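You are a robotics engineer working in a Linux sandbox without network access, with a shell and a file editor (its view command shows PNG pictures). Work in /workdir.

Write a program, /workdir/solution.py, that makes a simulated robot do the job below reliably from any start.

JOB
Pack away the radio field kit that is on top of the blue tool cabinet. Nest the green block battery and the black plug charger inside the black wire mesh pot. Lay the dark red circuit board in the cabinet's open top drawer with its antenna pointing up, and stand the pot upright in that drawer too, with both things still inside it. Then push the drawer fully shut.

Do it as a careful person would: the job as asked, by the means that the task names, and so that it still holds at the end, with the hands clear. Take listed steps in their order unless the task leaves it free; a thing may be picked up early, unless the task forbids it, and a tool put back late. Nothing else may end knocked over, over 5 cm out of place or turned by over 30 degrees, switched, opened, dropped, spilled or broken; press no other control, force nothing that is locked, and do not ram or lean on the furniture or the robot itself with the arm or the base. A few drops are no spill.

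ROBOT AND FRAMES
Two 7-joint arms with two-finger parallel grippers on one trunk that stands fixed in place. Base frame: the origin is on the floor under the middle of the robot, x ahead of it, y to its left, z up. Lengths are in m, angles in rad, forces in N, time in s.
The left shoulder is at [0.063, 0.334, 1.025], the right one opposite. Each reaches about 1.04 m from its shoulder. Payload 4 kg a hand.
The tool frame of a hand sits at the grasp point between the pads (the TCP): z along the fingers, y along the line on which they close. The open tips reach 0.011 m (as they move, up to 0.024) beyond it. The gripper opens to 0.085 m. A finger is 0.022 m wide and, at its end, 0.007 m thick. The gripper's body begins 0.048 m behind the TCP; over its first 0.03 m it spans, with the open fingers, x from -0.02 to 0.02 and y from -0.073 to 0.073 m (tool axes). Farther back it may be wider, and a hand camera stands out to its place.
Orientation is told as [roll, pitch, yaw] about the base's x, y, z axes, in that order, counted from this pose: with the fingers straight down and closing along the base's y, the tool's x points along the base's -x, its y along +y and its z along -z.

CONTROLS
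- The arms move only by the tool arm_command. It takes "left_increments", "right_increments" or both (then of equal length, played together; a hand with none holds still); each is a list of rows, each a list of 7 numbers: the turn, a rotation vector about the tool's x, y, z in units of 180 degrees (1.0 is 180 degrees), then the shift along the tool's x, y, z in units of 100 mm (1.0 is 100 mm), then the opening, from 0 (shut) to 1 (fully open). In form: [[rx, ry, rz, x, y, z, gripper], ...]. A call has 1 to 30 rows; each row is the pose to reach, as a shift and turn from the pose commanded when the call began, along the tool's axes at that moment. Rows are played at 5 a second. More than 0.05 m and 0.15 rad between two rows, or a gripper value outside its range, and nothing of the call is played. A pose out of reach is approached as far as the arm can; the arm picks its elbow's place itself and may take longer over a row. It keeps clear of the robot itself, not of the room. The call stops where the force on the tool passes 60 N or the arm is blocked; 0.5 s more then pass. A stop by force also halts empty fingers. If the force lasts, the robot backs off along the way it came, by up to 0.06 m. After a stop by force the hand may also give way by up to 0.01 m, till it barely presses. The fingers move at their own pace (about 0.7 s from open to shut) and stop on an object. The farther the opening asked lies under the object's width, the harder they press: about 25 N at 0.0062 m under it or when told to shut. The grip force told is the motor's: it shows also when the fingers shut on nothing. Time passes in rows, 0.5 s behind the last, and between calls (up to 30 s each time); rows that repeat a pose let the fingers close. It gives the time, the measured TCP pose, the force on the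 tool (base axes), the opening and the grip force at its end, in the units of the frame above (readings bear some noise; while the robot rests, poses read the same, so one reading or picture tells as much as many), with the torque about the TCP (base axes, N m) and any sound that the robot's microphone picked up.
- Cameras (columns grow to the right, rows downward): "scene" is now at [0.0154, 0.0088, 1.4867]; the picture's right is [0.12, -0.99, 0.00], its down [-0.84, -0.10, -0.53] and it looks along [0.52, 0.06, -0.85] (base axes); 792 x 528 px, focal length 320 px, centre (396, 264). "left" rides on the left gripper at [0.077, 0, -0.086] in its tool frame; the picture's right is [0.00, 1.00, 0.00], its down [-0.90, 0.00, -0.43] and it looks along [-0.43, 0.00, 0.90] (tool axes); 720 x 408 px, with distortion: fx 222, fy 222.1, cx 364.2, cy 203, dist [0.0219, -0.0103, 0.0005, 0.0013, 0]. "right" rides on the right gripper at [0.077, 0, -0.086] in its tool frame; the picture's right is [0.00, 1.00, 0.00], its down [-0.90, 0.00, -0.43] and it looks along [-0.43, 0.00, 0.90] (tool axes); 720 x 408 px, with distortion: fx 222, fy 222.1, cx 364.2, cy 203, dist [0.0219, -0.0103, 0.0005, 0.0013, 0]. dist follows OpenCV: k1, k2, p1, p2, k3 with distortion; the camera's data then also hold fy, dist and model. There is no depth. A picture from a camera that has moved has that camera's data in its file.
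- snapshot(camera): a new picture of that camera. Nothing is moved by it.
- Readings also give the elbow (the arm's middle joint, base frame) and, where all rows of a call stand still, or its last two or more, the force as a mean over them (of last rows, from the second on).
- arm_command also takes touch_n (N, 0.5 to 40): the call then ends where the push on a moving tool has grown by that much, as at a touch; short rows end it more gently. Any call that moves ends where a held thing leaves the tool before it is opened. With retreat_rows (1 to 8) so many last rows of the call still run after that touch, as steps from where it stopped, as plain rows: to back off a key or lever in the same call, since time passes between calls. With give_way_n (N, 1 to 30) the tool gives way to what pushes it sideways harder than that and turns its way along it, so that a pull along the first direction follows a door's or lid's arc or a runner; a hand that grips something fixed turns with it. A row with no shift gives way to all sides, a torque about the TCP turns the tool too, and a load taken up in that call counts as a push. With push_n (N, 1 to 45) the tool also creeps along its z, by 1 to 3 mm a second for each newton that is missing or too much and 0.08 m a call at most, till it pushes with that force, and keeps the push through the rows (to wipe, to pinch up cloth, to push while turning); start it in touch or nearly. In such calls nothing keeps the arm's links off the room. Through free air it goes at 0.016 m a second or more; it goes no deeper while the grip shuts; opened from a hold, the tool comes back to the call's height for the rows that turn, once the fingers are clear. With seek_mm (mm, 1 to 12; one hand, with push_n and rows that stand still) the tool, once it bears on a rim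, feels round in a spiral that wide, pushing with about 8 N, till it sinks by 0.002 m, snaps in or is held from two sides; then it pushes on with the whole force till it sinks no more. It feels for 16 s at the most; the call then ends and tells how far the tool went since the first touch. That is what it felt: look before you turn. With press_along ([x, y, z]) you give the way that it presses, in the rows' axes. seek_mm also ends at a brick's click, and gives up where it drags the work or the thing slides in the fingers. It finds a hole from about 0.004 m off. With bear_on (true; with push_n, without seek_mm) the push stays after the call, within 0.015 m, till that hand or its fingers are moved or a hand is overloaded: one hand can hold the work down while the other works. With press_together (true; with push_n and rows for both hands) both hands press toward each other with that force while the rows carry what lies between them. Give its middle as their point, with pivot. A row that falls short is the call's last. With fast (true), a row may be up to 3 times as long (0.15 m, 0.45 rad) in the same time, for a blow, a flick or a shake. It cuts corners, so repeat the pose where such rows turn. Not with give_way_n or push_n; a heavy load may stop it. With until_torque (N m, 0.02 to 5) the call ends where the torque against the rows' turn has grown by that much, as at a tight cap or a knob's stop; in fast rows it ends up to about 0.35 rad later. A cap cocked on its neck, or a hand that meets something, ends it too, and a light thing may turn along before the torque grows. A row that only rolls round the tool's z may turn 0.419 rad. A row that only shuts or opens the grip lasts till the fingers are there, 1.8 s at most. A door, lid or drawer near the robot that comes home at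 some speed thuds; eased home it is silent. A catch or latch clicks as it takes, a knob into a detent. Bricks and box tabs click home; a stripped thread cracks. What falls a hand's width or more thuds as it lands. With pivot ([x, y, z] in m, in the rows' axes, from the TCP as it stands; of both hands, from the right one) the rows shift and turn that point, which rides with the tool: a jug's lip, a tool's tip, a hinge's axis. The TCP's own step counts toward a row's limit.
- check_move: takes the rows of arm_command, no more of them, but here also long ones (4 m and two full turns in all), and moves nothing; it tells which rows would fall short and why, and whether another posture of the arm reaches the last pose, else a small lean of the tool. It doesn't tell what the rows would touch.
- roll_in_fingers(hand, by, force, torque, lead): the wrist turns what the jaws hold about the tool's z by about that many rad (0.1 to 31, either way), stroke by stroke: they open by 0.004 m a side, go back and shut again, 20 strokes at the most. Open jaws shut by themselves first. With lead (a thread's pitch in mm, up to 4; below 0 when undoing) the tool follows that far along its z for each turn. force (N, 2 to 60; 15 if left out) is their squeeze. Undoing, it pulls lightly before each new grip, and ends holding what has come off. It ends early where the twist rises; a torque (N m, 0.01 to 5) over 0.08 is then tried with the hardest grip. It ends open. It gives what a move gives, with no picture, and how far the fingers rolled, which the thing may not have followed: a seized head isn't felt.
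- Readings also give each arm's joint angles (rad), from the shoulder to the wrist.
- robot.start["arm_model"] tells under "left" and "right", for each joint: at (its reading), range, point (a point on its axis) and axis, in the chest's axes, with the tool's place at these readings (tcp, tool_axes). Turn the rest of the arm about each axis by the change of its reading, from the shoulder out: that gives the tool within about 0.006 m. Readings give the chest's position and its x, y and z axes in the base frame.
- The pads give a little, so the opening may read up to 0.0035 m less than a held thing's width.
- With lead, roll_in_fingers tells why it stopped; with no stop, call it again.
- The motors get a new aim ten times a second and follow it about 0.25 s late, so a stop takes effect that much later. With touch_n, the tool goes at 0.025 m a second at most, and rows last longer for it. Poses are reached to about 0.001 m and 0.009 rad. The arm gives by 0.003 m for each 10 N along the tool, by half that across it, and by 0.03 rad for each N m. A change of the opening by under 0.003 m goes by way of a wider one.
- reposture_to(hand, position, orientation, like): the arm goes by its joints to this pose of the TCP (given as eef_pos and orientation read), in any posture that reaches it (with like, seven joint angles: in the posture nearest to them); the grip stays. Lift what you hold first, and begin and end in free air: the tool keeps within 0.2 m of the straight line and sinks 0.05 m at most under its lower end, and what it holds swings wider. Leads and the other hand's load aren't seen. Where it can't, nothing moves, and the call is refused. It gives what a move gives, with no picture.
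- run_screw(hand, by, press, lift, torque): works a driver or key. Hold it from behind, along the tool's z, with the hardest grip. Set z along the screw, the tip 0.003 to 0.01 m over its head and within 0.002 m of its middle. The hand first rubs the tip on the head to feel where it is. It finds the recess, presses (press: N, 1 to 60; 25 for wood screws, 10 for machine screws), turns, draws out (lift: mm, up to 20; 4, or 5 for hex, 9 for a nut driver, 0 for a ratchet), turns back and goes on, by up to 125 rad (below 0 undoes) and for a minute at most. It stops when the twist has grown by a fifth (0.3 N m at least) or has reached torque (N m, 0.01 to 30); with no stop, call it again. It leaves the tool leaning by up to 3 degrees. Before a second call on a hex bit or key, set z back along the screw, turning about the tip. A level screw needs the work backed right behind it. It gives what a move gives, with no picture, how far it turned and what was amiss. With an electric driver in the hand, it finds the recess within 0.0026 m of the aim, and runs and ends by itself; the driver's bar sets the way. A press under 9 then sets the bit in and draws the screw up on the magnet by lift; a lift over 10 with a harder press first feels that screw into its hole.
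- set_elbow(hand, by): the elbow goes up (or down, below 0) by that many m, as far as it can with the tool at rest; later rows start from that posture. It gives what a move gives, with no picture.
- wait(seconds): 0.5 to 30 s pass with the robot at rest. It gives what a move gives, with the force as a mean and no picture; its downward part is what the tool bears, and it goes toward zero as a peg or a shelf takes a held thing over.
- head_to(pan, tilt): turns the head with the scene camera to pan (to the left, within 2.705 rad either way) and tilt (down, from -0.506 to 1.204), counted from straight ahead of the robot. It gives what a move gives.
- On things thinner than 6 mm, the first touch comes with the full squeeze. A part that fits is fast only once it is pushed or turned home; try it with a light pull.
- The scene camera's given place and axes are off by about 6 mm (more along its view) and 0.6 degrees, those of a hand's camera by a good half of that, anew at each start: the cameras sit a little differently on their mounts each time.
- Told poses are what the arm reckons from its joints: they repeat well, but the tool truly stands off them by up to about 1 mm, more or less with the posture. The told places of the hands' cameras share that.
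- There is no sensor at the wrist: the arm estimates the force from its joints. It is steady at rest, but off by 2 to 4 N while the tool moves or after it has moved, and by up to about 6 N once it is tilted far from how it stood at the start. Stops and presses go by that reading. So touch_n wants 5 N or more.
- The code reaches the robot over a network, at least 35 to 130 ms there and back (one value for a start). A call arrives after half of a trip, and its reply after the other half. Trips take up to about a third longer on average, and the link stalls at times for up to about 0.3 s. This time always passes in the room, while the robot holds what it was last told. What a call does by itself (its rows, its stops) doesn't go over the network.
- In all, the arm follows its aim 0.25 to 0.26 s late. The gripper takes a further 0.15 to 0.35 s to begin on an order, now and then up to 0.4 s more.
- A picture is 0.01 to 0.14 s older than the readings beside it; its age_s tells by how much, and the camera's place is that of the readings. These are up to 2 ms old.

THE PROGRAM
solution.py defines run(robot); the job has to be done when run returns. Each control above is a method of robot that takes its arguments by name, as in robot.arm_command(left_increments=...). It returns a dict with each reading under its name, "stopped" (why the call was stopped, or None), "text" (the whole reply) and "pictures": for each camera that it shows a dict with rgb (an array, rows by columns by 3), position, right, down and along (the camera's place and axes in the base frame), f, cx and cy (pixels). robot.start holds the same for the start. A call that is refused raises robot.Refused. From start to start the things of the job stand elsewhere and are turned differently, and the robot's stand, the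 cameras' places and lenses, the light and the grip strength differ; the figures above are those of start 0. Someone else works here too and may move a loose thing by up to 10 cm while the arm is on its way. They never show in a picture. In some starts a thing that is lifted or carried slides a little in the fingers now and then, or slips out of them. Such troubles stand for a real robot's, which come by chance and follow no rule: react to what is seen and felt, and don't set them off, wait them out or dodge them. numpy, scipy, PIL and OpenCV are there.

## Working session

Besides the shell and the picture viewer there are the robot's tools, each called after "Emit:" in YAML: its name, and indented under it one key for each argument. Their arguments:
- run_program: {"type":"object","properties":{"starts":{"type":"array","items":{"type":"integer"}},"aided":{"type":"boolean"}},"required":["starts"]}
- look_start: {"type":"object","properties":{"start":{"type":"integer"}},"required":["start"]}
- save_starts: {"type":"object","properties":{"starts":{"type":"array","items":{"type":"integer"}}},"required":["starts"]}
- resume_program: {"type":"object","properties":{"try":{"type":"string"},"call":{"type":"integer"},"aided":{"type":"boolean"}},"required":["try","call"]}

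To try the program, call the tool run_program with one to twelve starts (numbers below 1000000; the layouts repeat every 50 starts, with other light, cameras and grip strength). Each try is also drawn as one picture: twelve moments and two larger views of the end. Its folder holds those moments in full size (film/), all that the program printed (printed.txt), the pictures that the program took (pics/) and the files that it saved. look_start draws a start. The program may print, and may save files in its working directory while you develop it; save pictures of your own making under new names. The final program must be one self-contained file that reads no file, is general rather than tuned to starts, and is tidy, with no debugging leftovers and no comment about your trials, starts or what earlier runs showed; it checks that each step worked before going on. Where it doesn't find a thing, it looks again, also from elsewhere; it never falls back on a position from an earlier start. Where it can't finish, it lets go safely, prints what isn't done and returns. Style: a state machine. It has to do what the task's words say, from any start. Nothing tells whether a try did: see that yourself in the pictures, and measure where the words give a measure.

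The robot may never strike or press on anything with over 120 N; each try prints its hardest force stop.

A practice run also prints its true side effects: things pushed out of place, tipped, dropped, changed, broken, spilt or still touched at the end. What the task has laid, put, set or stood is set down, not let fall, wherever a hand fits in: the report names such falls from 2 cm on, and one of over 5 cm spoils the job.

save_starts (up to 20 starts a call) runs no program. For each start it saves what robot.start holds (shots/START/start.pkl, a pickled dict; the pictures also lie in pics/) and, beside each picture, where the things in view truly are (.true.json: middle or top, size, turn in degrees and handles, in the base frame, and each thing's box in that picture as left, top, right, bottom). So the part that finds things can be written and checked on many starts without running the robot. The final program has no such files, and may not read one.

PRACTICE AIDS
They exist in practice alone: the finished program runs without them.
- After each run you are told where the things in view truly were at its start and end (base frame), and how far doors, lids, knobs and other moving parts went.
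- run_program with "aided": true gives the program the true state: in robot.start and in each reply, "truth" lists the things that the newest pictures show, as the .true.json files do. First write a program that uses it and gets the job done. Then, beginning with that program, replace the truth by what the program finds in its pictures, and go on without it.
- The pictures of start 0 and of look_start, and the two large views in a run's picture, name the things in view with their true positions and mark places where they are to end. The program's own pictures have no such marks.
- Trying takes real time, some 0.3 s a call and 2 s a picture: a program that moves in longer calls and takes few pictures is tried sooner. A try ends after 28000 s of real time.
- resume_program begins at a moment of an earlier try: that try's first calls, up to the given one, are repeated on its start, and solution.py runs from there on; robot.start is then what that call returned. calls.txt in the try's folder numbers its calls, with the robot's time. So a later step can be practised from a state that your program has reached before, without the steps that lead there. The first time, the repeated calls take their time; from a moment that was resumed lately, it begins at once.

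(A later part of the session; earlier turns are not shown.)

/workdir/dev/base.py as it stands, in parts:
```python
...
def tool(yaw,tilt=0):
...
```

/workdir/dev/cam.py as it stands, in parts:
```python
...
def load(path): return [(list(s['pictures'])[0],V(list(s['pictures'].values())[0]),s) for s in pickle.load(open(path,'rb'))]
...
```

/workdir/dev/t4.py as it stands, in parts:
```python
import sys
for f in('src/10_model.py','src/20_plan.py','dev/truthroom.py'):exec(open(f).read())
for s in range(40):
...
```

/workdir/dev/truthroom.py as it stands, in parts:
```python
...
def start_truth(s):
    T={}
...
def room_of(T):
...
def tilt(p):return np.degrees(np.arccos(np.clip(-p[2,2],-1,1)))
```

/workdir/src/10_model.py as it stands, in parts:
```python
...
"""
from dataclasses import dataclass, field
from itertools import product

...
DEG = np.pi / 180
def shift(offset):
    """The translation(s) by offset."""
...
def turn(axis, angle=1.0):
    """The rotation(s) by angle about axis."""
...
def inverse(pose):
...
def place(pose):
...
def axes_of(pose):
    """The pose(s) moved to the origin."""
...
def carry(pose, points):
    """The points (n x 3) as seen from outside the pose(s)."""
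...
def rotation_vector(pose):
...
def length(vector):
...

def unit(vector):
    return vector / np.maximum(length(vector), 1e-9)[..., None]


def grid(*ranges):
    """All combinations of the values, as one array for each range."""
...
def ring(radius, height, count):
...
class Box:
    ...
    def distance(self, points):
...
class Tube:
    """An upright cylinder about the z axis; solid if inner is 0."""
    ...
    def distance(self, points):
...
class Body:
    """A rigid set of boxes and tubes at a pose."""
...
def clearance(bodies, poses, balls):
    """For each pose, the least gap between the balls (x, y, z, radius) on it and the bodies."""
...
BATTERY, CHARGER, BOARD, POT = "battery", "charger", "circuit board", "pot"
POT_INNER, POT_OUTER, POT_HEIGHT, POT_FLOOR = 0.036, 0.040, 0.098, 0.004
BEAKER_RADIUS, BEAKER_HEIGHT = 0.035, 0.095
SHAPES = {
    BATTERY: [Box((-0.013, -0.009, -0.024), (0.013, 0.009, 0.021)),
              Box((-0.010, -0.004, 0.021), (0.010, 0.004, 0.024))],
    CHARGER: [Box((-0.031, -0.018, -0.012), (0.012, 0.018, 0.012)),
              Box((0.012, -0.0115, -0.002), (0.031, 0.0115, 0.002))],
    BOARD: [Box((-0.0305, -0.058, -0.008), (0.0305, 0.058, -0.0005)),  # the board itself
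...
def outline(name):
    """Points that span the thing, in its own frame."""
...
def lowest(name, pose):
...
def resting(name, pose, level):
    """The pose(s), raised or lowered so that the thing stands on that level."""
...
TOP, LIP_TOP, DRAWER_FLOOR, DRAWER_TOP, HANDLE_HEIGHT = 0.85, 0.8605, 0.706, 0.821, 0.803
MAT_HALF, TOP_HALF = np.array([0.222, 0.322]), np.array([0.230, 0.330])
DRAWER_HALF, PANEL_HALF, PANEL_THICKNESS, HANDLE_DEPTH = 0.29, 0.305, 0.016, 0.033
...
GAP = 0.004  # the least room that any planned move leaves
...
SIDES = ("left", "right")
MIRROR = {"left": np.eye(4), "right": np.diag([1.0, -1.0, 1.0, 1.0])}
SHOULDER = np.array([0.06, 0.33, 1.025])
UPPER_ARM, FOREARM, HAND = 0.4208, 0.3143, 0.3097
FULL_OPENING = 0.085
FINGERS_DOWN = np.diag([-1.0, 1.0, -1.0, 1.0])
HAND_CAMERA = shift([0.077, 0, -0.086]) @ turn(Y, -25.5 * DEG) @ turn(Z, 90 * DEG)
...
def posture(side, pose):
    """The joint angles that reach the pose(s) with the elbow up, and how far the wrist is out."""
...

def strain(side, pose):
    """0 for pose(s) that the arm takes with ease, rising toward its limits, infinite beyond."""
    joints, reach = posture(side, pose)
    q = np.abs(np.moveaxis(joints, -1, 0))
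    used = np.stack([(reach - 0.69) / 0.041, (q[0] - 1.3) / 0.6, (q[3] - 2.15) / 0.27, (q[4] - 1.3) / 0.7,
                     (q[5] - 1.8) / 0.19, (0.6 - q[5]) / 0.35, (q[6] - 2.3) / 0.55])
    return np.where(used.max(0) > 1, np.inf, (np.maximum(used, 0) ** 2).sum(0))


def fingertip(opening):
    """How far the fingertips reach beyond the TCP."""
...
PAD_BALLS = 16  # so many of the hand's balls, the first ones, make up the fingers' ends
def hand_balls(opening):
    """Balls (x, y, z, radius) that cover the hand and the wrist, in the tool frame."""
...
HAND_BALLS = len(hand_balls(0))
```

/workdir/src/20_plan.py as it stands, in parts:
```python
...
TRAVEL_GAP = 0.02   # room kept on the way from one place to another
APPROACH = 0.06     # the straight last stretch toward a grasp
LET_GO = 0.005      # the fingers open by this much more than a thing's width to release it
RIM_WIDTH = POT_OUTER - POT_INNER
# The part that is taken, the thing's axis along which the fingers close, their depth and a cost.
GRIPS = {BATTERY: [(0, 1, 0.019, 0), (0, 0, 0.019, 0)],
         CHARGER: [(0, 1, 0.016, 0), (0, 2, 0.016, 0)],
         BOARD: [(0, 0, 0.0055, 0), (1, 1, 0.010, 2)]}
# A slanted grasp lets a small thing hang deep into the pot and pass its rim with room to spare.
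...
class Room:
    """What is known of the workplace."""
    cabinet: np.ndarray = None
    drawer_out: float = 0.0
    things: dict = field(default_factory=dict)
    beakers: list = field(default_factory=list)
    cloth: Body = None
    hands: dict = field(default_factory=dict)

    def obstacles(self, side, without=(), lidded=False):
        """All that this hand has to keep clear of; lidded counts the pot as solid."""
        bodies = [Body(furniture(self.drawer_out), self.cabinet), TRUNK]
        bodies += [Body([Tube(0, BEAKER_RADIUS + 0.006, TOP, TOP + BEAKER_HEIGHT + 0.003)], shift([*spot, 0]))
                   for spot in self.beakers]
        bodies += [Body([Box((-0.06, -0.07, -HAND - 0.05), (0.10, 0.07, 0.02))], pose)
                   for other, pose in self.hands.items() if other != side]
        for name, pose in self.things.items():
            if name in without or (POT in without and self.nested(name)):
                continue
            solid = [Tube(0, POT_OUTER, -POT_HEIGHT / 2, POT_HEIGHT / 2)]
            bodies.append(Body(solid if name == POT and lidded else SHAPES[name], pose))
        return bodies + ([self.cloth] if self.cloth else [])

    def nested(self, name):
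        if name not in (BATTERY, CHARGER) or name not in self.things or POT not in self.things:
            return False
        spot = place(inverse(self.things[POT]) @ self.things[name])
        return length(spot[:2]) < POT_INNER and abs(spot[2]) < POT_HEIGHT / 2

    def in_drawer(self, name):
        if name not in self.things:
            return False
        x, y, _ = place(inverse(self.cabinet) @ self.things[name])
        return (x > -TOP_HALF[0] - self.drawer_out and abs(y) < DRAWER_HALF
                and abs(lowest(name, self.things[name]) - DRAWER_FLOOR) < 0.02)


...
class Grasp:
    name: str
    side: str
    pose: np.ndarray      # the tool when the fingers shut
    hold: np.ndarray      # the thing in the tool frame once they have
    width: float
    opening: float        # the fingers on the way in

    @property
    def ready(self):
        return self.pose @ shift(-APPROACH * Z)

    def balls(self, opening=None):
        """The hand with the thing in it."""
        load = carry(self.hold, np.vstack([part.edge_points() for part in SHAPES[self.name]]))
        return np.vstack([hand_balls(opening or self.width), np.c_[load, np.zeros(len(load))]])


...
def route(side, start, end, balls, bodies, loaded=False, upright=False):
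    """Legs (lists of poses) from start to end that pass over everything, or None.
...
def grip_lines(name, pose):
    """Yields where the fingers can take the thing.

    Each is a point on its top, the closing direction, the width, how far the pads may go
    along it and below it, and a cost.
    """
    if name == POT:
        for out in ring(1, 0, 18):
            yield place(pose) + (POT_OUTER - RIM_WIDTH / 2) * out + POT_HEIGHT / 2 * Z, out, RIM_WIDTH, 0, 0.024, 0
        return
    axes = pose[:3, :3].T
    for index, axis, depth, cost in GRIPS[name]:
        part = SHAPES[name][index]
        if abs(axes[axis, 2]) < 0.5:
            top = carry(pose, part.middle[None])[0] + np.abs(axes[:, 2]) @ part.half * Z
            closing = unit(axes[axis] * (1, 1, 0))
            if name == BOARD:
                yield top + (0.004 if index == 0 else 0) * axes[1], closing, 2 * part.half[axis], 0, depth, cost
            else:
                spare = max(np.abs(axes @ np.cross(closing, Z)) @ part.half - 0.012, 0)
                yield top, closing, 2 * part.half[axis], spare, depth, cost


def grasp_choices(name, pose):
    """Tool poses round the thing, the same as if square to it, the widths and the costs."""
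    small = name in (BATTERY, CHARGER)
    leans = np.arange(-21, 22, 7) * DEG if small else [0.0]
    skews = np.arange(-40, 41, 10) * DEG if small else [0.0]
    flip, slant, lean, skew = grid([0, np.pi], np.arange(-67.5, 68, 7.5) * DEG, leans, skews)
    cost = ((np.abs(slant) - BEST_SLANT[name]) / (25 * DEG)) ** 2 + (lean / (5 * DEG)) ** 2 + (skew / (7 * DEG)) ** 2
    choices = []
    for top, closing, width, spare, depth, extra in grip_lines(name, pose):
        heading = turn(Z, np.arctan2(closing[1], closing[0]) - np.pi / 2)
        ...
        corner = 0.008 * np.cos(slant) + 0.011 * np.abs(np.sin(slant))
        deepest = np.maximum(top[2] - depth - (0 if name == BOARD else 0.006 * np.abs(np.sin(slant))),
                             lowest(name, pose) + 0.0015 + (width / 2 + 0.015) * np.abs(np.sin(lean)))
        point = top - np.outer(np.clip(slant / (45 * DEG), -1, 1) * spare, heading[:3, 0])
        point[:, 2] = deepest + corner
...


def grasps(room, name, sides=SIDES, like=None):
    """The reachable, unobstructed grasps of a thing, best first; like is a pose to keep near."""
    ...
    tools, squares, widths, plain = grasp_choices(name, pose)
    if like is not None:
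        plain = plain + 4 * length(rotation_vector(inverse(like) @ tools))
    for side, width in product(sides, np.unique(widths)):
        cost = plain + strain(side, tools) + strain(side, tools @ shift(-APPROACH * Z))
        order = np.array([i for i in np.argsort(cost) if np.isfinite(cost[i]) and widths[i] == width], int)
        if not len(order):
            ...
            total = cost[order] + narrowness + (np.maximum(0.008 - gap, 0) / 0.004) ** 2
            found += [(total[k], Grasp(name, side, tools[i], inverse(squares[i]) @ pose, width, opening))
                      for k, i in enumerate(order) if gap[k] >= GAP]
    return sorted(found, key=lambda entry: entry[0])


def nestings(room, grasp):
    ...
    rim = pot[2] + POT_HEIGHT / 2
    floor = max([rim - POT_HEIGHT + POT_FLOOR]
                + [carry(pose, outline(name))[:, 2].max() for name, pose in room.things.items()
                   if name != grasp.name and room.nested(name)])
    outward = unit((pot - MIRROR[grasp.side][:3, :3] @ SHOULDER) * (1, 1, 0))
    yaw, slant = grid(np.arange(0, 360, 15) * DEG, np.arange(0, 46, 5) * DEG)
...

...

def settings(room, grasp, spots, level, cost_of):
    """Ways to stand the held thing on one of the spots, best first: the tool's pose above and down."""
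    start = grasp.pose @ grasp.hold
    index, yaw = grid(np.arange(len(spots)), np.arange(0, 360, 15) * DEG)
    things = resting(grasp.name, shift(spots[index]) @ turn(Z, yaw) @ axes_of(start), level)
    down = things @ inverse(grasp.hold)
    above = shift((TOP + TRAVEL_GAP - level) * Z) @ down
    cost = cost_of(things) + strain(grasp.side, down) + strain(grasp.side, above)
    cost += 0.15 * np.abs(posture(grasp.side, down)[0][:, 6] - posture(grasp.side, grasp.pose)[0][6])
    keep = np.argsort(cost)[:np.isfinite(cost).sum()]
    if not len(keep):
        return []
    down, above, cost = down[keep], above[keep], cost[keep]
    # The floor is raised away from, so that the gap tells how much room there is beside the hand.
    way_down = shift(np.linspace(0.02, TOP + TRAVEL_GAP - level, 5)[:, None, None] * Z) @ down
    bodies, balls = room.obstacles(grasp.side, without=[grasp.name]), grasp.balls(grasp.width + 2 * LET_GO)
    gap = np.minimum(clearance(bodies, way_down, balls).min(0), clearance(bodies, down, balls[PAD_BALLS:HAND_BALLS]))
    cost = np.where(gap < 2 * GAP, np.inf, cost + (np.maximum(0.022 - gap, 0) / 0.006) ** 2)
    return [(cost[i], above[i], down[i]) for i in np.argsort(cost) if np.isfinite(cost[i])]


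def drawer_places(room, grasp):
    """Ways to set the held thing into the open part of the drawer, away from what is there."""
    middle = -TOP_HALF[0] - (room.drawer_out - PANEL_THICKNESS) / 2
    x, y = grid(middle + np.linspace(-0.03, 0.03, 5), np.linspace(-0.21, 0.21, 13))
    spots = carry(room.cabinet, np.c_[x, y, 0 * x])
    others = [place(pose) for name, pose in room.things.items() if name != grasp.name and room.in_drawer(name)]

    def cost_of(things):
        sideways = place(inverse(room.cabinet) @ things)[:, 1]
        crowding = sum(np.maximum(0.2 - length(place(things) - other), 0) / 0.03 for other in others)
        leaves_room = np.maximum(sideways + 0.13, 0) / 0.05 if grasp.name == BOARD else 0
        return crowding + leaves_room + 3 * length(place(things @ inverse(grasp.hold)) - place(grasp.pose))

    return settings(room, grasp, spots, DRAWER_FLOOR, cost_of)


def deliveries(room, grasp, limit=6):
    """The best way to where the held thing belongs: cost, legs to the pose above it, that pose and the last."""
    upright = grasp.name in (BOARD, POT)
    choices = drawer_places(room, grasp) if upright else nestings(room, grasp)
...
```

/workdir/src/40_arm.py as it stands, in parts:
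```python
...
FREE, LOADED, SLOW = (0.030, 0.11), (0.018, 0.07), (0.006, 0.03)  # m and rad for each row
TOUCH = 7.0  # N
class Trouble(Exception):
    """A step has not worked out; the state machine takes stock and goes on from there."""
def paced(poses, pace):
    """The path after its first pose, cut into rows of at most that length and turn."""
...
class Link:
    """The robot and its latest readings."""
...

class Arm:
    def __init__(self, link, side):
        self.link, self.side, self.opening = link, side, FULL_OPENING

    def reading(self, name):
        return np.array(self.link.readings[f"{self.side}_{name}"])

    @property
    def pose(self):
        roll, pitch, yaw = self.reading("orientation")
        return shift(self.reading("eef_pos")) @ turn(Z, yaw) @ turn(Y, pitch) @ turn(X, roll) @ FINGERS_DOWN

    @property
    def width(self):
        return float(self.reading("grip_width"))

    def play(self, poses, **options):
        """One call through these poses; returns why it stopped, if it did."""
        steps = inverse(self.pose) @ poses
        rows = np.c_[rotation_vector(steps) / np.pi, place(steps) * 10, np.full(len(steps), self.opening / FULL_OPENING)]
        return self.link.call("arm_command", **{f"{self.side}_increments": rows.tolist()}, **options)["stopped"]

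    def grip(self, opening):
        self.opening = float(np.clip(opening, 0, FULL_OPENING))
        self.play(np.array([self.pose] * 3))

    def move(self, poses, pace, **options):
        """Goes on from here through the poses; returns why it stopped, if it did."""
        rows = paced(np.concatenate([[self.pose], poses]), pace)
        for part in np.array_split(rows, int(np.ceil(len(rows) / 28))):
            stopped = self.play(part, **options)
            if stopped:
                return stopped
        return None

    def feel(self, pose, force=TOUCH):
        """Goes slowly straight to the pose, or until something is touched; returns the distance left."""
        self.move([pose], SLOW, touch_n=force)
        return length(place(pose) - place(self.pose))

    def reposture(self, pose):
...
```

```bash
cd /workdir && python3 - <<'EOF'
s=open('src/20_plan.py').read()
def rep(a,b,c=1):
    global s
    assert a in s,a
    s=s.replace(a,b)
rep('''GRIPS = {BATTERY: [(0, 1, 0.019, 0), (0, 0, 0.019, 0)],
         CHARGER: [(0, 1, 0.016, 0), (0, 2, 0.016, 0)],
''','''GRIPS = {BATTERY: [(0, 1, 0.022, 0), (0, 0, 0.022, 0), (0, 1, 0.014, 3), (0, 0, 0.014, 3)],
         CHARGER: [(0, 1, 0.020, 0), (0, 2, 0.020, 0), (0, 1, 0.0093, 9)],
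''')
rep('''        for out in ring(1, 0, 18):
            yield place(pose) + (POT_OUTER - RIM_WIDTH / 2) * out + POT_HEIGHT / 2 * Z, out, RIM_WIDTH, 0, 0.024, 0
''','''        for out, (depth, cost) in product(ring(1, 0, 18), [(0.026, 0), (0.017, 3)]):
            rim = place(pose) + (POT_OUTER - RIM_WIDTH / 2) * out + POT_HEIGHT / 2 * Z
            yield rim, out, RIM_WIDTH, -0.008, depth, cost
''')
rep('''        deepest = np.maximum(top[2] - depth - (0 if name == BOARD else 0.006 * np.abs(np.sin(slant))),
                             lowest(name, pose) + 0.0015 + (width / 2 + 0.015) * np.abs(np.sin(lean)))
''','''        deepest = np.maximum(top[2] - depth, lowest(name, pose) + 0.0015 + (width / 2 + 0.015) * np.abs(np.sin(lean)))
''')
rep("BEAKER_RADIUS + 0.006, TOP, TOP + BEAKER_HEIGHT + 0.003","BEAKER_RADIUS + 0.002, TOP, TOP + BEAKER_HEIGHT + 0.001")
rep('''    things: dict = field(default_factory=dict)
''','''    things: dict = field(default_factory=dict)   # the poses of those that are not in the pot
    nested: set = field(default_factory=set)
''')
rep('''            if name in without or (POT in without and self.nested(name)):
                continue
            solid = [Tube(0, POT_OUTER, -POT_HEIGHT / 2, POT_HEIGHT / 2)]
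            bodies.append(Body(solid if name == POT and lidded else SHAPES[name], pose))
''','''            if name not in without:
                solid = [Tube(0, POT_OUTER, -POT_HEIGHT / 2, POT_HEIGHT / 2)]
                bodies.append(Body(solid if name == POT and lidded else SHAPES[name], pose))
''')
a=s.index("    def nested(self, name):");b=s.index("    def in_drawer")
s=s[:a]+s[b:]
rep('''    floor = max([rim - POT_HEIGHT + POT_FLOOR]
                + [carry(pose, outline(name))[:, 2].max() for name, pose in room.things.items()
                   if name != grasp.name and room.nested(name)])
''','''    floor = rim - POT_HEIGHT + POT_FLOOR
''')
a=s.index("def settings(")
s=s[:a]+'''def settings(room, grasp, spots, level, cost_of):
    """Ways to stand the held thing on one of the spots, best first: the tool's pose above and down."""
    index, yaw = grid(np.arange(len(spots)), np.arange(0, 360, 15) * DEG)
    things = resting(grasp.name, shift(spots[index]) @ turn(Z, yaw) @ levelled(grasp.pose @ grasp.hold), level)
    down = things @ inverse(grasp.hold)
    lift = TOP + TRAVEL_GAP + 0.005 - level
    above = shift(lift * Z) @ down
    cost = cost_of(things) + strain(grasp.side, down) + strain(grasp.side, above)
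    cost += 0.15 * np.abs(posture(grasp.side, down)[0][:, 6] - posture(grasp.side, grasp.pose)[0][6])
    keep = np.argsort(cost)[:min(np.isfinite(cost).sum(), 500)]
    if not len(keep):
        return []
    down, above, cost = down[keep], above[keep], cost[keep]
    # Measured well above the floor, the gap tells how much room there is beside the hand and its load.
    way_down = shift(np.linspace(0.02, lift, 5)[:, None, None] * Z) @ down
    bodies, balls = room.obstacles(grasp.side, without=[grasp.name]), grasp.balls(grasp.width + 2 * LET_GO)
    gap = np.minimum(clearance(bodies, way_down, balls).min(0), clearance(bodies, down, balls[PAD_BALLS:HAND_BALLS]))
    cost = np.where(gap < 2 * GAP, np.inf, cost + (np.maximum(0.022 - gap, 0) / 0.006) ** 2)
    return [(cost[i], above[i], down[i]) for i in np.argsort(cost) if np.isfinite(cost[i])]


def crowding(poses, spots, distance):
    return sum(np.maximum(distance - length(place(poses)[:, :2] - spot[:2]), 0) / 0.03 for spot in spots)


def drawer_places(room, grasp):
    """Ways to set the held thing into the open part of the drawer, away from what is there."""
    middle = -TOP_HALF[0] - (room.drawer_out - PANEL_THICKNESS) / 2
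    x, y = grid(middle + np.linspace(-0.03, 0.03, 5), np.linspace(-0.21, 0.21, 13))
    others = [place(pose) for name, pose in room.things.items() if name != grasp.name and room.in_drawer(name)]

    def cost_of(things):
        sideways = place(inverse(room.cabinet) @ things)[:, 1]
        leaves_room = np.maximum(sideways + 0.13, 0) / 0.05 if grasp.name == BOARD else 0
        way = length(place(things @ inverse(grasp.hold)) - place(grasp.pose))
        return crowding(things, others, 0.2) + leaves_room + 3 * way

    return settings(room, grasp, carry(room.cabinet, np.c_[x, y, 0 * x]), DRAWER_FLOOR, cost_of)


def top_places(room, grasp):
    """Ways to set the held thing on a free, handy spot at the front of the cabinet's top."""
    x, y = grid(np.linspace(-0.165, -0.125, 3), np.linspace(-0.26, 0.26, 27))
    others = [place(pose) for name, pose in room.things.items() if name != grasp.name]

    def cost_of(things):
        points = carry(things, outline(grasp.name))
        inside = (np.abs(carry(inverse(room.cabinet), points)[..., :2]) < MAT_HALF - 0.012).all((1, 2))
        if room.cloth:
            inside &= room.cloth.distance(points * (1, 1, 0) + TOP * Z).min(-1) > 0.003
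        far = np.min([length((place(things) - MIRROR[side][:3, :3] @ SHOULDER)[:, :2]) for side in SIDES], axis=0)
        cost = crowding(things, others, 0.18) + crowding(things, room.beakers, 0.13) + np.maximum(far - 0.66, 0) / 0.05
        return np.where(inside, cost, np.inf)

    return settings(room, grasp, carry(room.cabinet, np.c_[x, y, 0 * x]), TOP, cost_of)


@dataclass
class Plan:
    """How a thing is taken, and brought to its goal: nestings, drawer_places or top_places."""
    grasp: Grasp
    goal: object
    cost: float           # of the way it ends
    legs: list            # from the grasp to the pose above the goal
    above: np.ndarray
    down: np.ndarray


def delivery(room, grasp, goal, like=None):
    """The best plan for a thing held so, or None; like is a pose above the goal to keep near."""
    choices = goal(room, grasp)
    if like is not None:
        choices.sort(key=lambda choice: choice[0] + 4 * difference(like, choice[1])[1]
                     + 40 * difference(like, choice[1])[0])
    bodies = room.obstacles(grasp.side, without=[grasp.name], lidded=True)
    for cost, above, down in choices[:4]:
        legs = route(grasp.side, grasp.pose, above, grasp.balls(), bodies, loaded=True, upright=goal is not nestings)
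        if legs:
            return Plan(grasp, goal, cost, legs, above, down)
    return None


def best_plan(room, name, goal):
    """The best of the plans that begin with clearly different grasps, or None."""
    tried, plans = [], []
    for grasp in grasps(room, name):
        if len(tried) == 10 or (len(tried) >= 4 and plans):
            break
        if all(other.side != grasp.side or difference(other.pose, grasp.pose)[1] > 20 * DEG for other in tried):
            tried.append(grasp)
            plans += filter(None, [delivery(room, grasp, goal)])
    return min(plans, key=lambda plan: plan.grasp.cost + plan.cost, default=None)


def next_plan(room, name, may_move):
    """How to get on with a thing: straight to its goal or, where that is awkward, after a move on the top."""
    goal = drawer_places if name in (BOARD, POT) else nestings

    def awkwardness(plan):
        return max(plan.grasp.cost - FAIR_GRASP, 0) + max(plan.cost - FAIR_ENDING, 0) if plan else np.inf

    direct = best_plan(room, name, goal)
    if not awkwardness(direct):
        return direct
    aside = best_plan(room, POT, top_places) if goal is nestings and may_move(POT) else None
    if aside:
        moved = replace(room, things={**room.things, POT: aside.down @ aside.grasp.hold})
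        if awkwardness(best_plan(moved, name, goal)) < awkwardness(direct) - 3:
            return aside
    if may_move(name) and (not direct or direct.grasp.cost > FAIR_GRASP):
        return best_plan(room, name, top_places) or direct
    return direct


def viewpoints(room, side, target, distance, roll):
    """Tool poses, best first, whose camera looks steeply at the target with the wrist near that roll."""
    outward = unit((target - MIRROR[side][:3, :3] @ SHOULDER) * (1, 1, 0))
    yaw, slant = grid(np.arange(0, 360, 10) * DEG, np.arange(0, 56, 5) * DEG)
    cameras = turn(np.cross(outward, Z), slant) @ turn(Z, yaw) @ FINGERS_DOWN
    tools = shift(target) @ cameras @ shift(-distance * Z) @ inverse(HAND_CAMERA)
    cost = strain(side, tools) + (slant / (15 * DEG)) ** 2 + 2 * np.abs(posture(side, tools)[0][:, 6] - roll)
    cost[clearance(room.obstacles(side), tools, hand_balls(FULL_OPENING)) < TRAVEL_GAP] = np.inf
    return [tools[i] for i in np.argsort(cost) if np.isfinite(cost[i])]


def pushes(room):
    """Ways to shut the drawer with the fingertips, best first: the hand, its pose before and with the drawer home."""
    y, slant, flip = grid(np.linspace(-0.15, 0.15, 7), np.arange(0, 51, 10) * DEG, [0, np.pi])
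    tools = turn(Y, -slant) @ turn(Z, flip) @ FINGERS_DOWN
    corners = carry(tools, np.array([[x, 0, fingertip(0)] for x in (-0.011, 0.011)]))
    foremost = corners[np.arange(len(y)), corners[..., 0].argmax(1)]
    face = np.c_[0 * y - TOP_HALF[0] - HANDLE_DEPTH, y, 0 * y + HANDLE_HEIGHT]
    home = room.cabinet @ shift(face - foremost) @ tools
    before = shift(-(room.drawer_out + PUSH_START) * room.cabinet[:3, 0]) @ home
    found = []
    for side in SIDES:
        cost = strain(side, home) + strain(side, before) + (y / 0.1) ** 2 + ((slant - 30 * DEG) / (20 * DEG)) ** 2
        gap = np.minimum(clearance(room.obstacles(side), before, hand_balls(0)),
                         clearance(replace(room, drawer_out=-0.01).obstacles(side), home, hand_balls(0)))
        found += [(cost[i], side, before[i], home[i]) for i in np.flatnonzero(np.isfinite(cost) & (gap > 2 * GAP))]
    return [entry[1:] for entry in sorted(found, key=lambda entry: entry[0])]
'''
rep('''    opening: float        # the fingers on the way in
''','''    opening: float        # the fingers on the way in
    cost: float
''')
rep('''            found += [(total[k], Grasp(name, side, tools[i], inverse(squares[i]) @ pose, width, opening))
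                      for k, i in enumerate(order) if gap[k] >= GAP]
    return sorted(found, key=lambda entry: entry[0])
''','''            found += [(total[k], Grasp(name, side, tools[i], inverse(squares[i]) @ pose, width, opening,
                                       total[k] - unlike[i])) for k, i in enumerate(order) if gap[k] >= GAP]
    return [grasp for _, grasp in sorted(found, key=lambda entry: entry[0])]
''')
rep('''    if like is not None:
        plain = plain + 4 * length(rotation_vector(inverse(like) @ tools))
''','''    unlike = 0 * plain if like is None else 8 * difference(like, tools)[1] + 100 * difference(like, tools)[0]
''')
rep("cost = plain + strain(side, tools)","cost = plain + unlike + strain(side, tools)")
rep('''RIM_WIDTH =''','''PUSH_START = 0.025  # the fingertips begin so far before the drawer's handle
FAIR_GRASP, FAIR_ENDING = 8.0, 10.0  # costs beyond which a first move is worth its trouble
RIM_WIDTH =''')
open('src/20_plan.py','w').write(s)

s=open('src/10_model.py').read()
rep("from dataclasses import dataclass, field\n","from collections import Counter\nfrom dataclasses import dataclass, field, replace\nfrom enum import Enum, auto\n")
rep('''def unit(vector):''','''def difference(first, second):
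    """How far apart two poses are, and by how much they are turned against each other."""
    return length(place(first) - place(second)), length(rotation_vector(inverse(first) @ second))


def levelled(pose):
    """The pose's axes, turned the shortest way until one of them is upright."""
    steepest = pose[:3, np.abs(pose[2, :3]).argmax()]
    up = steepest * np.sign(steepest[2])
    return turn(unit(np.cross(up, Z)), np.arccos(min(up[2], 1))) @ axes_of(pose)


def unit(vector):''')
rep('''def strain(side, pose):''','''def elbow_place(side, pose):
    """Where the elbow is when it is held up."""
    heading, lean = posture(side, pose)[0][:2]
    return place(MIRROR[side] @ shift(SHOULDER) @ turn(Z, -heading) @ turn(Y, lean) @ shift(UPPER_ARM * Z))


def strain(side, pose):''')
open('src/10_model.py','w').write(s)
EOF
cat > dev/t2.py <<'EOF'
import sys
for f in('src/10_model.py','src/20_plan.py','dev/truthroom.py'):exec(open(f).read())
for s in map(int,sys.argv[1:]):
    r=room_of(start_truth(s));out=f'{s:2d}';t0=time.time();moves=Counter()
    for n in(BATTERY,CHARGER,BOARD,POT):
      while True:
        p=next_plan(r,n,lambda k:moves[k]<2)
        if not p: out+=f' | {n[:3]} NONE';break
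        g=p.grasp;H=p.down@g.hold
        out+=f' | {g.name[:3]} {g.side[0]} c{g.cost:.0f} t{tilt(g.pose):.0f} >c{p.cost:.0f} t{tilt(p.down):.0f}'
        if p.goal is top_places:
            moves[g.name]+=1;r.things[g.name]=H;out+=' MOVE'+str(np.round((place(H)-place(r.cabinet))[:2],2));continue
        if p.goal is nestings: del r.things[n];r.nested.add(n)
        else: r.things[n]=H
        break
    P=pushes(r)
    print(out,'| push',P[0][0][0] if P else None,'%.0f'%tilt(P[0][1]) if P else '','%.0fs'%(time.time()-t0),flush=True)
EOF
export OMP_NUM_THREADS=1; (python3 dev/t2.py $(seq 0 19) > v/o1.txt 2>&1 &  python3 dev/t2.py $(seq 20 39) > v/o2.txt 2>&1; wait); cat v/o1.txt v/o2.txt
```

```text
 0 | bat r c0 t38 >c3 t5 | cha r c0 t30 >c7 t5 | cir r c0 t8 >c1 t8 | pot r c0 t0 >c1 t0 | push r 0 10s
 1 | bat r c11 t45 >c4 t45 MOVE[-0.17  0.16] | bat r c0 t38 >c4 t10 | cha r c6 t45 >c5 t10 | cir r c0 t8 >c1 t8 | pot r c0 t8 >c1 t8 | push l 30 17s
 2 | bat r c0 t38 >c3 t5 | cha l c0 t45 >c5 t5 | cir r c0 t8 >c1 t8 | pot l c0 t0 >c1 t0 | push l 0 10s
 3 | bat l c0 t38 >c7 t40 | cha l c2 t30 >c11 t40 | cir r c0 t8 >c1 t8 | pot l c2 t37 >c1 t37 | push r 30 13s
 4 | bat l c0 t38 >c6 t30 | cha l c0 t38 >c9 t30 | cir r c0 t8 >c1 t8 | pot r c1 t23 >c1 t23 | push l 30 9s
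 5 | bat l c0 t38 >c4 t10 | cha r c0 t45 >c6 t20 | cir r c0 t8 >c1 t8 | pot l c0 t8 >c1 t8 | push l 0 12s
 6 | bat r c0 t30 >c4 t5 | cha l c0 t38 >c5 t10 | cir r c0 t8 >c1 t8 | pot r c0 t0 >c1 t0 | push l 20 9s
 7 | bat l c0 t37 >c4 t20 | cha l c0 t45 >c7 t20 | cir r c0 t0 >c2 t0 | pot r c0 t0 >c1 t0 | push l 0 10s
 8 | bat r c0 t38 >c3 t5 | cha r c8 t47 >c5 t5 | cir r c0 t7 >c1 t7 | pot r c0 t0 >c1 t0 | push l 20 9s
 9 | pot l c1 t30 >c2 t30 MOVE[-0.16  0.26] | bat l c0 t45 >c4 t20 | cha l c1 t45 >c7 t20 | cir r c3 t15 >c1 t15 | pot l c1 t15 >c1 t15 | push r 30 12s
10 | bat l c0 t38 >c6 t25 | cha l c0 t45 >c8 t25 | cir r c0 t15 >c1 t15 | pot l c1 t23 >c1 t23 | push l 30 8s
11 | bat r c0 t45 >c3 t5 | cha r c0 t45 >c5 t5 | cir r c0 t15 >c1 t15 | pot r c0 t0 >c1 t0 | push l 10 9s
12 | bat r c0 t45 >c3 t0 | cha l c8 t10 >c0 t7 MOVE[-0.17  0.26] | cha l c0 t45 >c6 t15 | cir r c0 t15 >c1 t15 | pot r c0 t0 >c1 t0 | push l 10 27s
13 | bat l c0 t38 >c4 t15 | cha r c12 t60 >c11 t30 | cir r c0 t0 >c1 t0 | pot l c0 t15 >c1 t15 | push r 30 21s
14 | bat r c0 t38 >c3 t5 | cha l c0 t45 >c5 t0 | cir r c0 t7 >c1 t7 | pot l c0 t0 >c1 t0 | push l 0 9s
15 | bat r c0 t38 >c3 t5 | cha l c3 t8 >c8 t25 | cir r c0 t8 >c1 t8 | pot l c0 t0 >c1 t0 | push l 10 12s
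16 | bat l c0 t38 >c3 t5 | cha r c3 t60 >c5 t5 | cir r c0 t8 >c1 t8 | pot l c0 t0 >c1 t0 | push l 10 13s
17 | bat l c0 t38 >c5 t25 | cha l c0 t45 >c7 t25 | cir r c0 t15 >c1 t15 | pot l c1 t22 >c1 t22 | push l 0 11s
18 | bat l c8 t38 >c4 t15 | cha r c0 t30 >c8 t25 | cir r c0 t8 >c1 t8 | pot l c0 t8 >c1 t8 | push r 30 9s
19 | bat l c0 t38 >c4 t15 | cha l c1 t45 >c7 t15 | cir r c2 t8 >c1 t8 | pot l c0 t15 >c1 t15 | push r 30 9s
20 | bat r c0 t38 >c3 t5 | cha l c0 t45 >c6 t15 | cir r c2 t0 >c2 t0 | pot r c0 t0 >c1 t0 | push l 10 10s
21 | bat l c0 t38 >c5 t20 | cha l c0 t38 >c7 t20 | cir r c0 t0 >c1 t0 | pot l c1 t23 >c1 t23 | push l 10 10s
22 | pot l c1 t23 >c4 t23 MOVE[-0.17 -0.02] | bat l c0 t30 >c6 t30 | cha l c1 t45 >c10 t30 | cir r c0 t15 >c1 t15 | pot r c1 t15 >c1 t15 | push l 30 20s
23 | bat r c28 t55 >c5 t52 MOVE[-0.17 -0.26] | bat r c0 t23 >c5 t20 | cha l c0 t45 >c10 t25 | cir r c3 t23 >c2 t23 | pot r c1 t23 >c1 t23 | push l 30 15s
24 | bat l c0 t30 >c3 t10 | cha r c0 t38 >c7 t25 | cir r c0 t8 >c1 t8 | pot l c0 t0 >c1 t0 | push l 30 9s
25 | bat r c37 t60 >c0 t60 MOVE[-0.17  0.26] | bat r c0 t45 >c4 t15 | cha r c3 t60 >c7 t10 | cir r c0 t8 >c1 t8 | pot l c0 t15 >c1 t15 | push l 30 20s
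26 | bat r c0 t38 >c4 t15 | cha r c0 t38 >c7 t15 | cir r c2 t0 >c2 t0 | pot r c0 t15 >c1 t15 | push l 30 14s
27 | bat r c1 t53 >c4 t20 | cha r c1 t38 >c6 t15 | cir r c0 t15 >c1 t15 | pot r c0 t15 >c1 t15 | push l 30 9s
28 | bat r c0 t45 >c3 t10 | cha l c10 t23 >c0 t23 MOVE[-0.17  0.18] | cha r c0 t45 >c5 t15 | cir r c0 t8 >c1 t8 | pot r c0 t8 >c1 t7 | push l 20 17s
29 | bat r c0 t53 >c6 t35 | cha l c0 t45 >c9 t35 | cir r c2 t15 >c1 t15 | pot l c2 t30 >c1 t30 | push r 30 10s
30 | bat r c0 t30 >c5 t15 | cha l c0 t45 >c6 t15 | cir r c2 t8 >c1 t8 | pot l c0 t15 >c1 t15 | push l 10 18s
31 | bat l c0 t38 >c5 t25 | cha r c2 t45 >c6 t20 | cir r c0 t8 >c1 t8 | pot r c0 t15 >c1 t15 | push l 30 8s
32 | bat r c18 t54 >c0 t53 MOVE[-0.15  0.26] | bat r c0 t38 >c4 t10 | cha l c6 t24 >c9 t15 | cir r c0 t7 >c1 t7 | pot r c0 t7 >c1 t7 | push l 20 18s
33 | bat l c0 t45 >c4 t10 | cha l c0 t30 >c7 t15 | cir r c1 t8 >c1 t8 | pot l c0 t8 >c1 t8 | push l 20 12s
34 | bat r c1 t60 >c3 t10 | cha r c0 t38 >c6 t5 | cir r c0 t8 >c1 t8 | pot r c0 t0 >c1 t0 | push l 10 10s
35 | bat l c0 t30 >c4 t0 | cha l c0 t45 >c5 t5 | cir r c0 t8 >c1 t8 | pot l c0 t0 >c1 t0 | push l 10 10s
36 | bat l c3 t31 >c6 t30 | cha l c18 t38 >c1 t38 MOVE[-0.17  0.26] | cha l c1 t23 >c8 t30 | cir r c0 t8 >c1 t8 | pot r c1 t15 >c1 t15 | push l 30 18s
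37 | bat r c0 t38 >c4 t5 | cha r c2 t30 >c7 t5 | cir r c0 t8 >c1 t8 | pot r c0 t0 >c1 t0 | push l 20 12s
38 | bat r c0 t38 >c3 t0 | cha l c1 t30 >c7 t10 | cir r c0 t8 >c1 t8 | pot r c0 t0 >c1 t0 | push l 10 11s
39 | bat l c0 t38 >c4 t5 | cha l c1 t23 >c9 t20 | cir r c0 t0 >c1 t0 | pot r c0 t0 >c1 t0 | push r 10 10s
```

```bash
cd /workdir && python3 - <<'EOF'
s=open('src/40_arm.py').read()
a=s.index("class Arm:")
s=s[:a]+'''class Arm:
    def __init__(self, link, side):
        self.link, self.side, self.opening = link, side, FULL_OPENING
        self.aim = self.pose  # the pose last commanded, from which the next rows count

    def reading(self, name):
        return np.array(self.link.readings[f"{self.side}_{name}"])

    @property
    def pose(self):
        roll, pitch, yaw = self.reading("orientation")
        return shift(self.reading("eef_pos")) @ turn(Z, yaw) @ turn(Y, pitch) @ turn(X, roll) @ FINGERS_DOWN

    @property
    def width(self):
        return float(self.reading("grip_width"))

    def play(self, poses, **options):
        """One call through these poses; returns why it stopped, if it did."""
        steps = inverse(self.aim) @ poses
        rows = np.c_[rotation_vector(steps) / np.pi, place(steps) * 10, np.full(len(steps), self.opening / FULL_OPENING)]
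        stopped = self.link.call("arm_command", **{f"{self.side}_increments": rows.tolist()}, **options)["stopped"]
        in_touch = abs(self.reading("ft_force")).max() > TOUCH
        self.aim = poses[-1] if in_touch and not stopped else self.pose
        return stopped

    def grip(self, opening):
        self.opening = float(np.clip(opening, 0, FULL_OPENING))
        for _ in range(2):
            self.play(np.array([self.aim] * 3))

    def move(self, poses, pace):
        """Goes on from here through the poses, keeping the elbow up and off the walls."""
        rows = paced(np.concatenate([[self.aim], poses]), pace)
        turned = np.cumsum(np.r_[0, difference(rows[:-1], rows[1:])[1]])
        count = max(len(rows) // 28, int(turned[-1] / 1.2)) + 1
        for part in np.array_split(rows, min(count, len(rows))):
            stopped = self.play(part)
            if stopped or difference(self.pose, part[-1])[0] > 0.012:
                raise Trouble(f"the {self.side} arm did not get through: {stopped or 'it fell short'}")
            if length(self.reading("elbow") - elbow_place(self.side, self.pose)) > 0.04:
                self.link.call("set_elbow", hand=self.side, by=0.3)
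                self.aim = self.pose

    def feel(self, pose, force=TOUCH):
        """Goes slowly straight to the pose, or until something is touched; returns the distance left."""
        rows = paced(np.array([self.aim, pose]), SLOW)
        for part in np.array_split(rows, len(rows) // 28 + 1):
            if self.play(part, touch_n=force):
                break
        return difference(self.pose, pose)[0]

    def reposture(self, pose):
        """Goes to the pose by the joints, and there holds the elbow up."""
        angles = Rotation.from_matrix((pose @ FINGERS_DOWN)[:3, :3]).as_euler("xyz")
        stopped = self.link.call("reposture_to", hand=self.side, position=place(pose).tolist(),
                                 orientation=angles.tolist(), like=posture(self.side, pose)[0].tolist())["stopped"]
        self.aim = self.pose
        if stopped:
            raise Trouble(f"the {self.side} arm was stopped: {stopped}")
'''
open('src/40_arm.py','w').write(s)
EOF
cat > src/50_job.py <<'EOF'


# ---------------------------------------------------------------------------- the job

PARKED = {"left": shift([0.32, 0.40, 1.15]) @ turn(Z, np.pi) @ FINGERS_DOWN,
          "right": shift([0.32, -0.32, 1.15]) @ turn(Z, np.pi) @ FINGERS_DOWN}
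ORDER = (BATTERY, CHARGER, BOARD, POT)
MOST_TROUBLES = 14


class State(Enum):
    BEGIN = auto()
    SURVEY = auto()
    CHOOSE = auto()
    REACH = auto()
    GRASP = auto()
    CARRY = auto()
    NEST = auto()
    SET_DOWN = auto()
    SHUT = auto()
    RECOVER = auto()
    GIVE_UP = auto()
    DONE = auto()


class Job:
    """The state machine: the method of each state does one step, checks it and names the next state."""

    def __init__(self, robot):
        self.link = Link(robot)
        self.arms = {side: Arm(self.link, side) for side in SIDES}
        self.eyes = Eyes(self.link)
        self.room = Room(hands={side: arm.pose for side, arm in self.arms.items()})
        self.plan = None
        self.holding = False
        self.drawer_shut = False
        self.moves = Counter()  # how often each thing was moved aside
        self.troubles = 0

    def run(self):
        state = State.BEGIN
        while state is not State.DONE:
            try:
                state = getattr(self, state.name.lower())()
            except Trouble as trouble:
                print(f"{state.name}: {trouble}")
                self.troubles += 1
                state = State.RECOVER if self.troubles < MOST_TROUBLES else State.GIVE_UP

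    # ------------------------------------------------------------------------ helpers

    @property
    def arm(self):
        return self.arms[self.plan.grasp.side]

    def left_to_do(self):
        return [name for name in ORDER if name not in self.room.nested
                and not (name in (BOARD, POT) and self.room.in_drawer(name))]

    def travel(self, side, pose, opening=None):
        """Brings an empty hand to the pose, with the other one out of its way."""
        arm = self.arms[side]
        for other in SIDES:
            if other != side and pose is not PARKED[side]:
                self.park(other)
        opening = arm.opening if opening is None else opening
        balls = np.vstack([hand_balls(arm.opening), hand_balls(opening)])
        legs = route(side, arm.pose, pose, balls, self.room.obstacles(side))
        if not legs:
            raise Trouble(f"there is no clear way for the {side} hand")
        arm.move(legs[0], LOADED)
        arm.opening = opening
        arm.move(np.concatenate(legs[1:]), FREE)
        self.room.hands[side] = arm.pose

    def park(self, side):
        if max(difference(self.arms[side].pose, PARKED[side])) > 0.05:
            self.travel(side, PARKED[side])

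    def look(self, side, target, distance, roll=None):
        """Takes a picture of the target with a hand's camera, and tells whether it could."""
        roll = posture(side, self.arms[side].pose)[0][6] if roll is None else roll
        for pose in viewpoints(self.room, side, target, distance, roll)[:1]:
            self.travel(side, pose, FULL_OPENING)
            return self.eyes.take(side)
        return None

    def let_go(self, opening, pose):
        """Opens the fingers and draws the hand back to the pose."""
        self.arm.grip(opening)
        self.holding = False
        self.arm.move([pose], SLOW)

    def check_hold(self):
        """Looks at the thing in the hand, since it may have slid, and notes how it sits there."""
        grasp, arm = self.plan.grasp, self.arm
        hold = self.eyes.held(self.eyes.take(arm.side), grasp, arm.pose) if arm.width > 0.5 * grasp.width else None
        if hold is None:
            raise Trouble(f"the {grasp.name} is not in the hand")
        return replace(grasp, pose=arm.pose, hold=hold, width=arm.width)

    def replan(self, goal, like=None):
        """Plans the rest of the way anew, from how the thing is held now."""
        grasp = self.check_hold()
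        plan = delivery(self.room, grasp, goal, like)
        if not plan and goal is not top_places:
            plan = delivery(self.room, grasp, top_places)
        if not plan:
            raise Trouble(f"there is no way to put the {grasp.name} down")
        self.plan = plan

    # ------------------------------------------------------------------------ states

    def begin(self):
        for side, arm in self.arms.items():
            arm.reposture(PARKED[side])
            self.room.hands[side] = arm.pose
        self.eyes.find_cabinet(self.room)
        return State.SURVEY

    def survey(self):
        """Looks over the cabinet with both hands' cameras and finds what is on it."""
        views = []
        for side, y, rolls in (("right", -0.15, (2.2, 0.0)), ("left", 0.15, (2.2, 0.0))):
            for x, roll in zip((-0.16, -0.04), rolls):
                target = carry(self.room.cabinet, np.array([[x, y, TOP]]))[0]
                views += filter(None, [self.look(side, target, 0.36, roll)])
        self.eyes.survey(self.room, views)
        missing = [name for name in ORDER if name not in self.room.things and name not in self.room.nested]
        if missing:
            raise Trouble(f"the {missing[0]} is not to be seen")
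        return State.CHOOSE

    def choose(self):
        """Plans the next step of the job."""
        if not self.left_to_do():
            return State.SHUT
        name = self.left_to_do()[0]
        self.plan = next_plan(replace(self.room, hands=PARKED), name, lambda thing: self.moves[thing] < 2)
        if not self.plan:
            raise Trouble(f"the {name} cannot be reached")
        return State.REACH

    def reach(self):
        """Brings the fingers before the thing and looks whether it still is where it was."""
        for _ in range(4):
            grasp = self.plan.grasp
            self.travel(grasp.side, grasp.ready, grasp.opening)
            expected = self.room.things[grasp.name]
            self.eyes.update(self.room, self.eyes.take(grasp.side), grasp.name)
            if difference(expected, self.room.things[grasp.name])[0] > 0.015:
                print(f"The {grasp.name} has been moved.")
                return State.CHOOSE
            choices = grasps(self.room, grasp.name, [grasp.side], like=grasp.pose)
            if not choices:
                return State.CHOOSE
            self.plan.grasp = choices[0]
            distance, angle = difference(grasp.pose, choices[0].pose)
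            if distance < 0.012 and angle < 10 * DEG:
                return State.GRASP
        raise Trouble(f"the hand finds no steady place before the {self.plan.grasp.name}")

    def grasp(self):
        """Goes in, shuts the fingers on the thing and lifts it a little."""
        grasp, arm = self.plan.grasp, self.arm
        arm.opening = grasp.opening
        arm.move([grasp.ready], SLOW)
        if arm.feel(grasp.pose) > 0.004:
            arm.move([grasp.ready], SLOW)
            raise Trouble(f"the fingers met something on their way to the {grasp.name}")
        arm.grip(0)
        if not 0.6 * grasp.width < arm.width < grasp.opening:
            self.let_go(grasp.opening, grasp.ready)
            raise Trouble(f"the fingers did not get the {grasp.name}")
        self.holding = True
        arm.move([shift(TRAVEL_GAP * Z) @ grasp.pose], SLOW)
        self.replan(self.plan.goal)
        return State.CARRY

    def carry(self):
        """Brings the held thing over its goal, and goes on only when both still are as planned."""
        for _ in range(5):
            plan = self.plan
            self.arm.move(np.concatenate(plan.legs), LOADED)
            if plan.goal is nestings:
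                self.eyes.update(self.room, self.eyes.take(self.arm.side), POT)
            self.replan(plan.goal, like=plan.above)
            distance, angle = difference(plan.above, self.plan.above)
            if self.plan.goal is plan.goal and distance < 0.012 and angle < 16 * DEG:
                self.arm.move([self.plan.above], SLOW)
                return State.NEST if plan.goal is nestings else State.SET_DOWN
        raise Trouble(f"the {self.plan.grasp.name} does not come to rest over its goal")

    def nest(self):
        """Lowers the held thing into the pot as far as it goes, releases it and looks into the pot."""
        plan, arm, name = self.plan, self.arm, self.plan.grasp.name
        arm.feel(plan.down)
        rim = place(self.room.things[POT])[2] + POT_HEIGHT / 2
        if place(arm.pose @ plan.grasp.hold)[2] > max(rim, place(plan.down @ plan.grasp.hold)[2] + 0.005):
            arm.move([plan.above], SLOW)
            raise Trouble(f"the {name} does not go into the pot")
        self.let_go(arm.width + LET_GO, plan.above)
        del self.room.things[name]
        view = self.look(arm.side, place(self.room.things[POT]), 0.22)
        self.eyes.update(self.room, view, POT)
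        if not self.eyes.sees_nested(self.room, view, name):
            raise Trouble(f"the {name} is not in the pot")
        self.room.nested.add(name)
        print(f"The {name} is in the pot.")
        return State.CHOOSE

    def set_down(self):
        """Lowers the held thing until it stands, releases it and looks at it."""
        plan, arm, name = self.plan, self.arm, self.plan.grasp.name
        arm.move([shift(min(0.03, difference(plan.above, plan.down)[0]) * Z) @ plan.down], LOADED)
        arm.feel(shift(-0.012 * Z) @ plan.down)
        if place(arm.pose)[2] - place(plan.down)[2] > 0.015:
            arm.move([plan.above], SLOW)
            raise Trouble(f"the {name} met something on its way down")
        self.room.things[name] = plan.down @ plan.grasp.hold
        self.let_go(arm.width + 2 * LET_GO, shift(APPROACH * Z) @ plan.down)
        self.eyes.update(self.room, self.eyes.take(arm.side), name)
        if plan.goal is top_places:
            self.moves[name] += 1
        elif self.room.in_drawer(name):
            print(f"The {name} is in the drawer.")
        return State.CHOOSE

    def shut(self):
        """Eases the drawer home with the fingertips and looks whether it is shut."""
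        for side, before, home in pushes(replace(self.room, hands=PARKED))[:1]:
            arm, way = self.arms[side], self.room.cabinet[:3, 0]
            self.travel(side, before, 0)
            arm.move([shift(-0.012 * way) @ home], SLOW)
            arm.feel(shift(0.012 * way) @ home, force=20)
            self.room.drawer_out = max((place(home) - place(arm.pose)) @ way, 0)
            arm.move([shift(-PUSH_START * way) @ arm.aim], SLOW)
            for name in (BOARD, POT):
                self.room.things[name] = shift(((place(arm.pose) - place(before)) @ way) * way) @ self.room.things[name]
            self.park(side)
        self.eyes.find_drawer(self.room)
        if self.room.drawer_out > 0.004:
            raise Trouble("the drawer is not shut")
        self.drawer_shut = True
        print("The drawer is shut; the job is done.")
        return State.DONE

    def recover(self):
        """Puts down what is still held, frees the hands and takes stock anew."""
        if self.room.cabinet is None:
            return State.BEGIN
        if self.holding:
            if self.arm.width > 0.5 * self.plan.grasp.width:
                self.replan(top_places)
                return State.CARRY
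            self.holding = False
        return State.SURVEY

    def give_up(self):
        print("Not done:", ", ".join(self.left_to_do()))
        return State.DONE


def run(robot):
    Job(robot).run()
EOF
cat > dev/aided_eyes.py <<'EOF'

# ---- practice only
import pickle,sys
NAMES={'block battery':BATTERY,'plug charger':CHARGER,'pen pot':POT,'dark red radio development board':BOARD}
LOG=[]
class Eyes:
    def __init__(s,link):
        s.link=link;s.T={};s.note(link.robot.start)
    def note(s,r):
        now={t['name']:t for t in r.get('truth',[])};s.T.update(now);return now
    def take(s,cam):
        r=s.link.robot.snapshot(camera=cam);now=s.note(r)
        j=JOB[0];f=sys._getframe(1);st=[]
        while f: st.append(f.f_code.co_name);f=f.f_back
        e=dict(cam=cam,pic=r['pictures'][cam],truth=now,known=dict(s.T),stack=st[:4],nested=set(j.room.nested),clock=s.link.readings['clock'])
        if cam!='scene':
            a=j.arms[cam];e.update(tool=a.pose,width=a.width,holding=j.holding)
            if j.plan: e.update(name=j.plan.grasp.name,hold=j.plan.grasp.hold)
        LOG.append(e);return e
    def pose(s,n):
        k=[k for k in NAMES if NAMES[k]==n][0];t=s.T[k]
        if t['tilt']>20 and n==BATTERY: return shift(t['centre'])@turn(Z,t['yaw']*DEG)@turn(X,np.pi/2)
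        return shift(t['centre'])@turn(Z,0 if n==POT else t['yaw']*DEG)
    def find_cabinet(s,room):
        s.link.call('head_to',pan=0.0,tilt=0.85);s.take('scene')
        o=s.T['top tool cabinet drawer inside']['top'];C=np.array([o[0]+0.21,o[1],0])
        room.cabinet=shift(C);room.drawer_out=0.2
        room.beakers=[C[:2]+(-0.026,0.2),C[:2]+(0.114,0.2)];room.cloth=Body([Box((-0.073,-0.272,0.8),(0.155,0.032,0.8485))],shift(C))
    def find_drawer(s,room):
        s.take('scene');room.drawer_out=s.T['top tool cabinet drawer']['now']
    def survey(s,room,views):
        for n in ORDER:
            if n not in room.nested: room.things[n]=s.pose(n)
    def update(s,room,view,name):
        room.things[name]=s.pose(name)
    def held(s,view,grasp,tool):
        k=[k for k in NAMES if NAMES[k]==grasp.name][0];t=s.T[k];P=tool@grasp.hold
        d=np.array(t['centre'])-place(P)
        if length(d)>0.003: print('  held off',grasp.name[:3],np.round(d@tool[:3,:3]*1000),t['tilt'])
        if grasp.name==POT: return grasp.hold
        return inverse(tool)@shift(d)@P
    def sees_nested(s,room,view,name):
        k=[k for k in NAMES if NAMES[k]==name][0];t=s.T[k];d=np.array(t['centre'])-place(room.things[POT])
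        print('  nested',np.round(d*1000+(0,0,49)),t['tilt'])
        return length(d[:2])<0.036
JOB=[]
EOF
cat > dev/aided_tail.py <<'EOF'

_call=Link.call
def call(self,control,**a):
    r=_call(self,control,**a)
    if control=='set_elbow': ELB.append(round(float(r[a['hand']+'_joint angles'][2]),2))
    return r
Link.call=call
ELB=[]
def run(robot):
    j=Job(robot);JOB.append(j)
    try: j.run()
    finally:
        print('elbow',ELB)
        for e in LOG: e['pic']={k:v for k,v in e['pic'].items()}
        pickle.dump(LOG,open('log.pkl','wb'))
EOF
cat > dev/build_aided.sh <<'EOF'
cd /workdir && cat src/10_model.py src/20_plan.py dev/aided_eyes.py src/40_arm.py src/50_job.py dev/aided_tail.py > solution.py
EOF
sh dev/build_aided.sh; python3 -m py_compile solution.py
```

```text
(no output)
```

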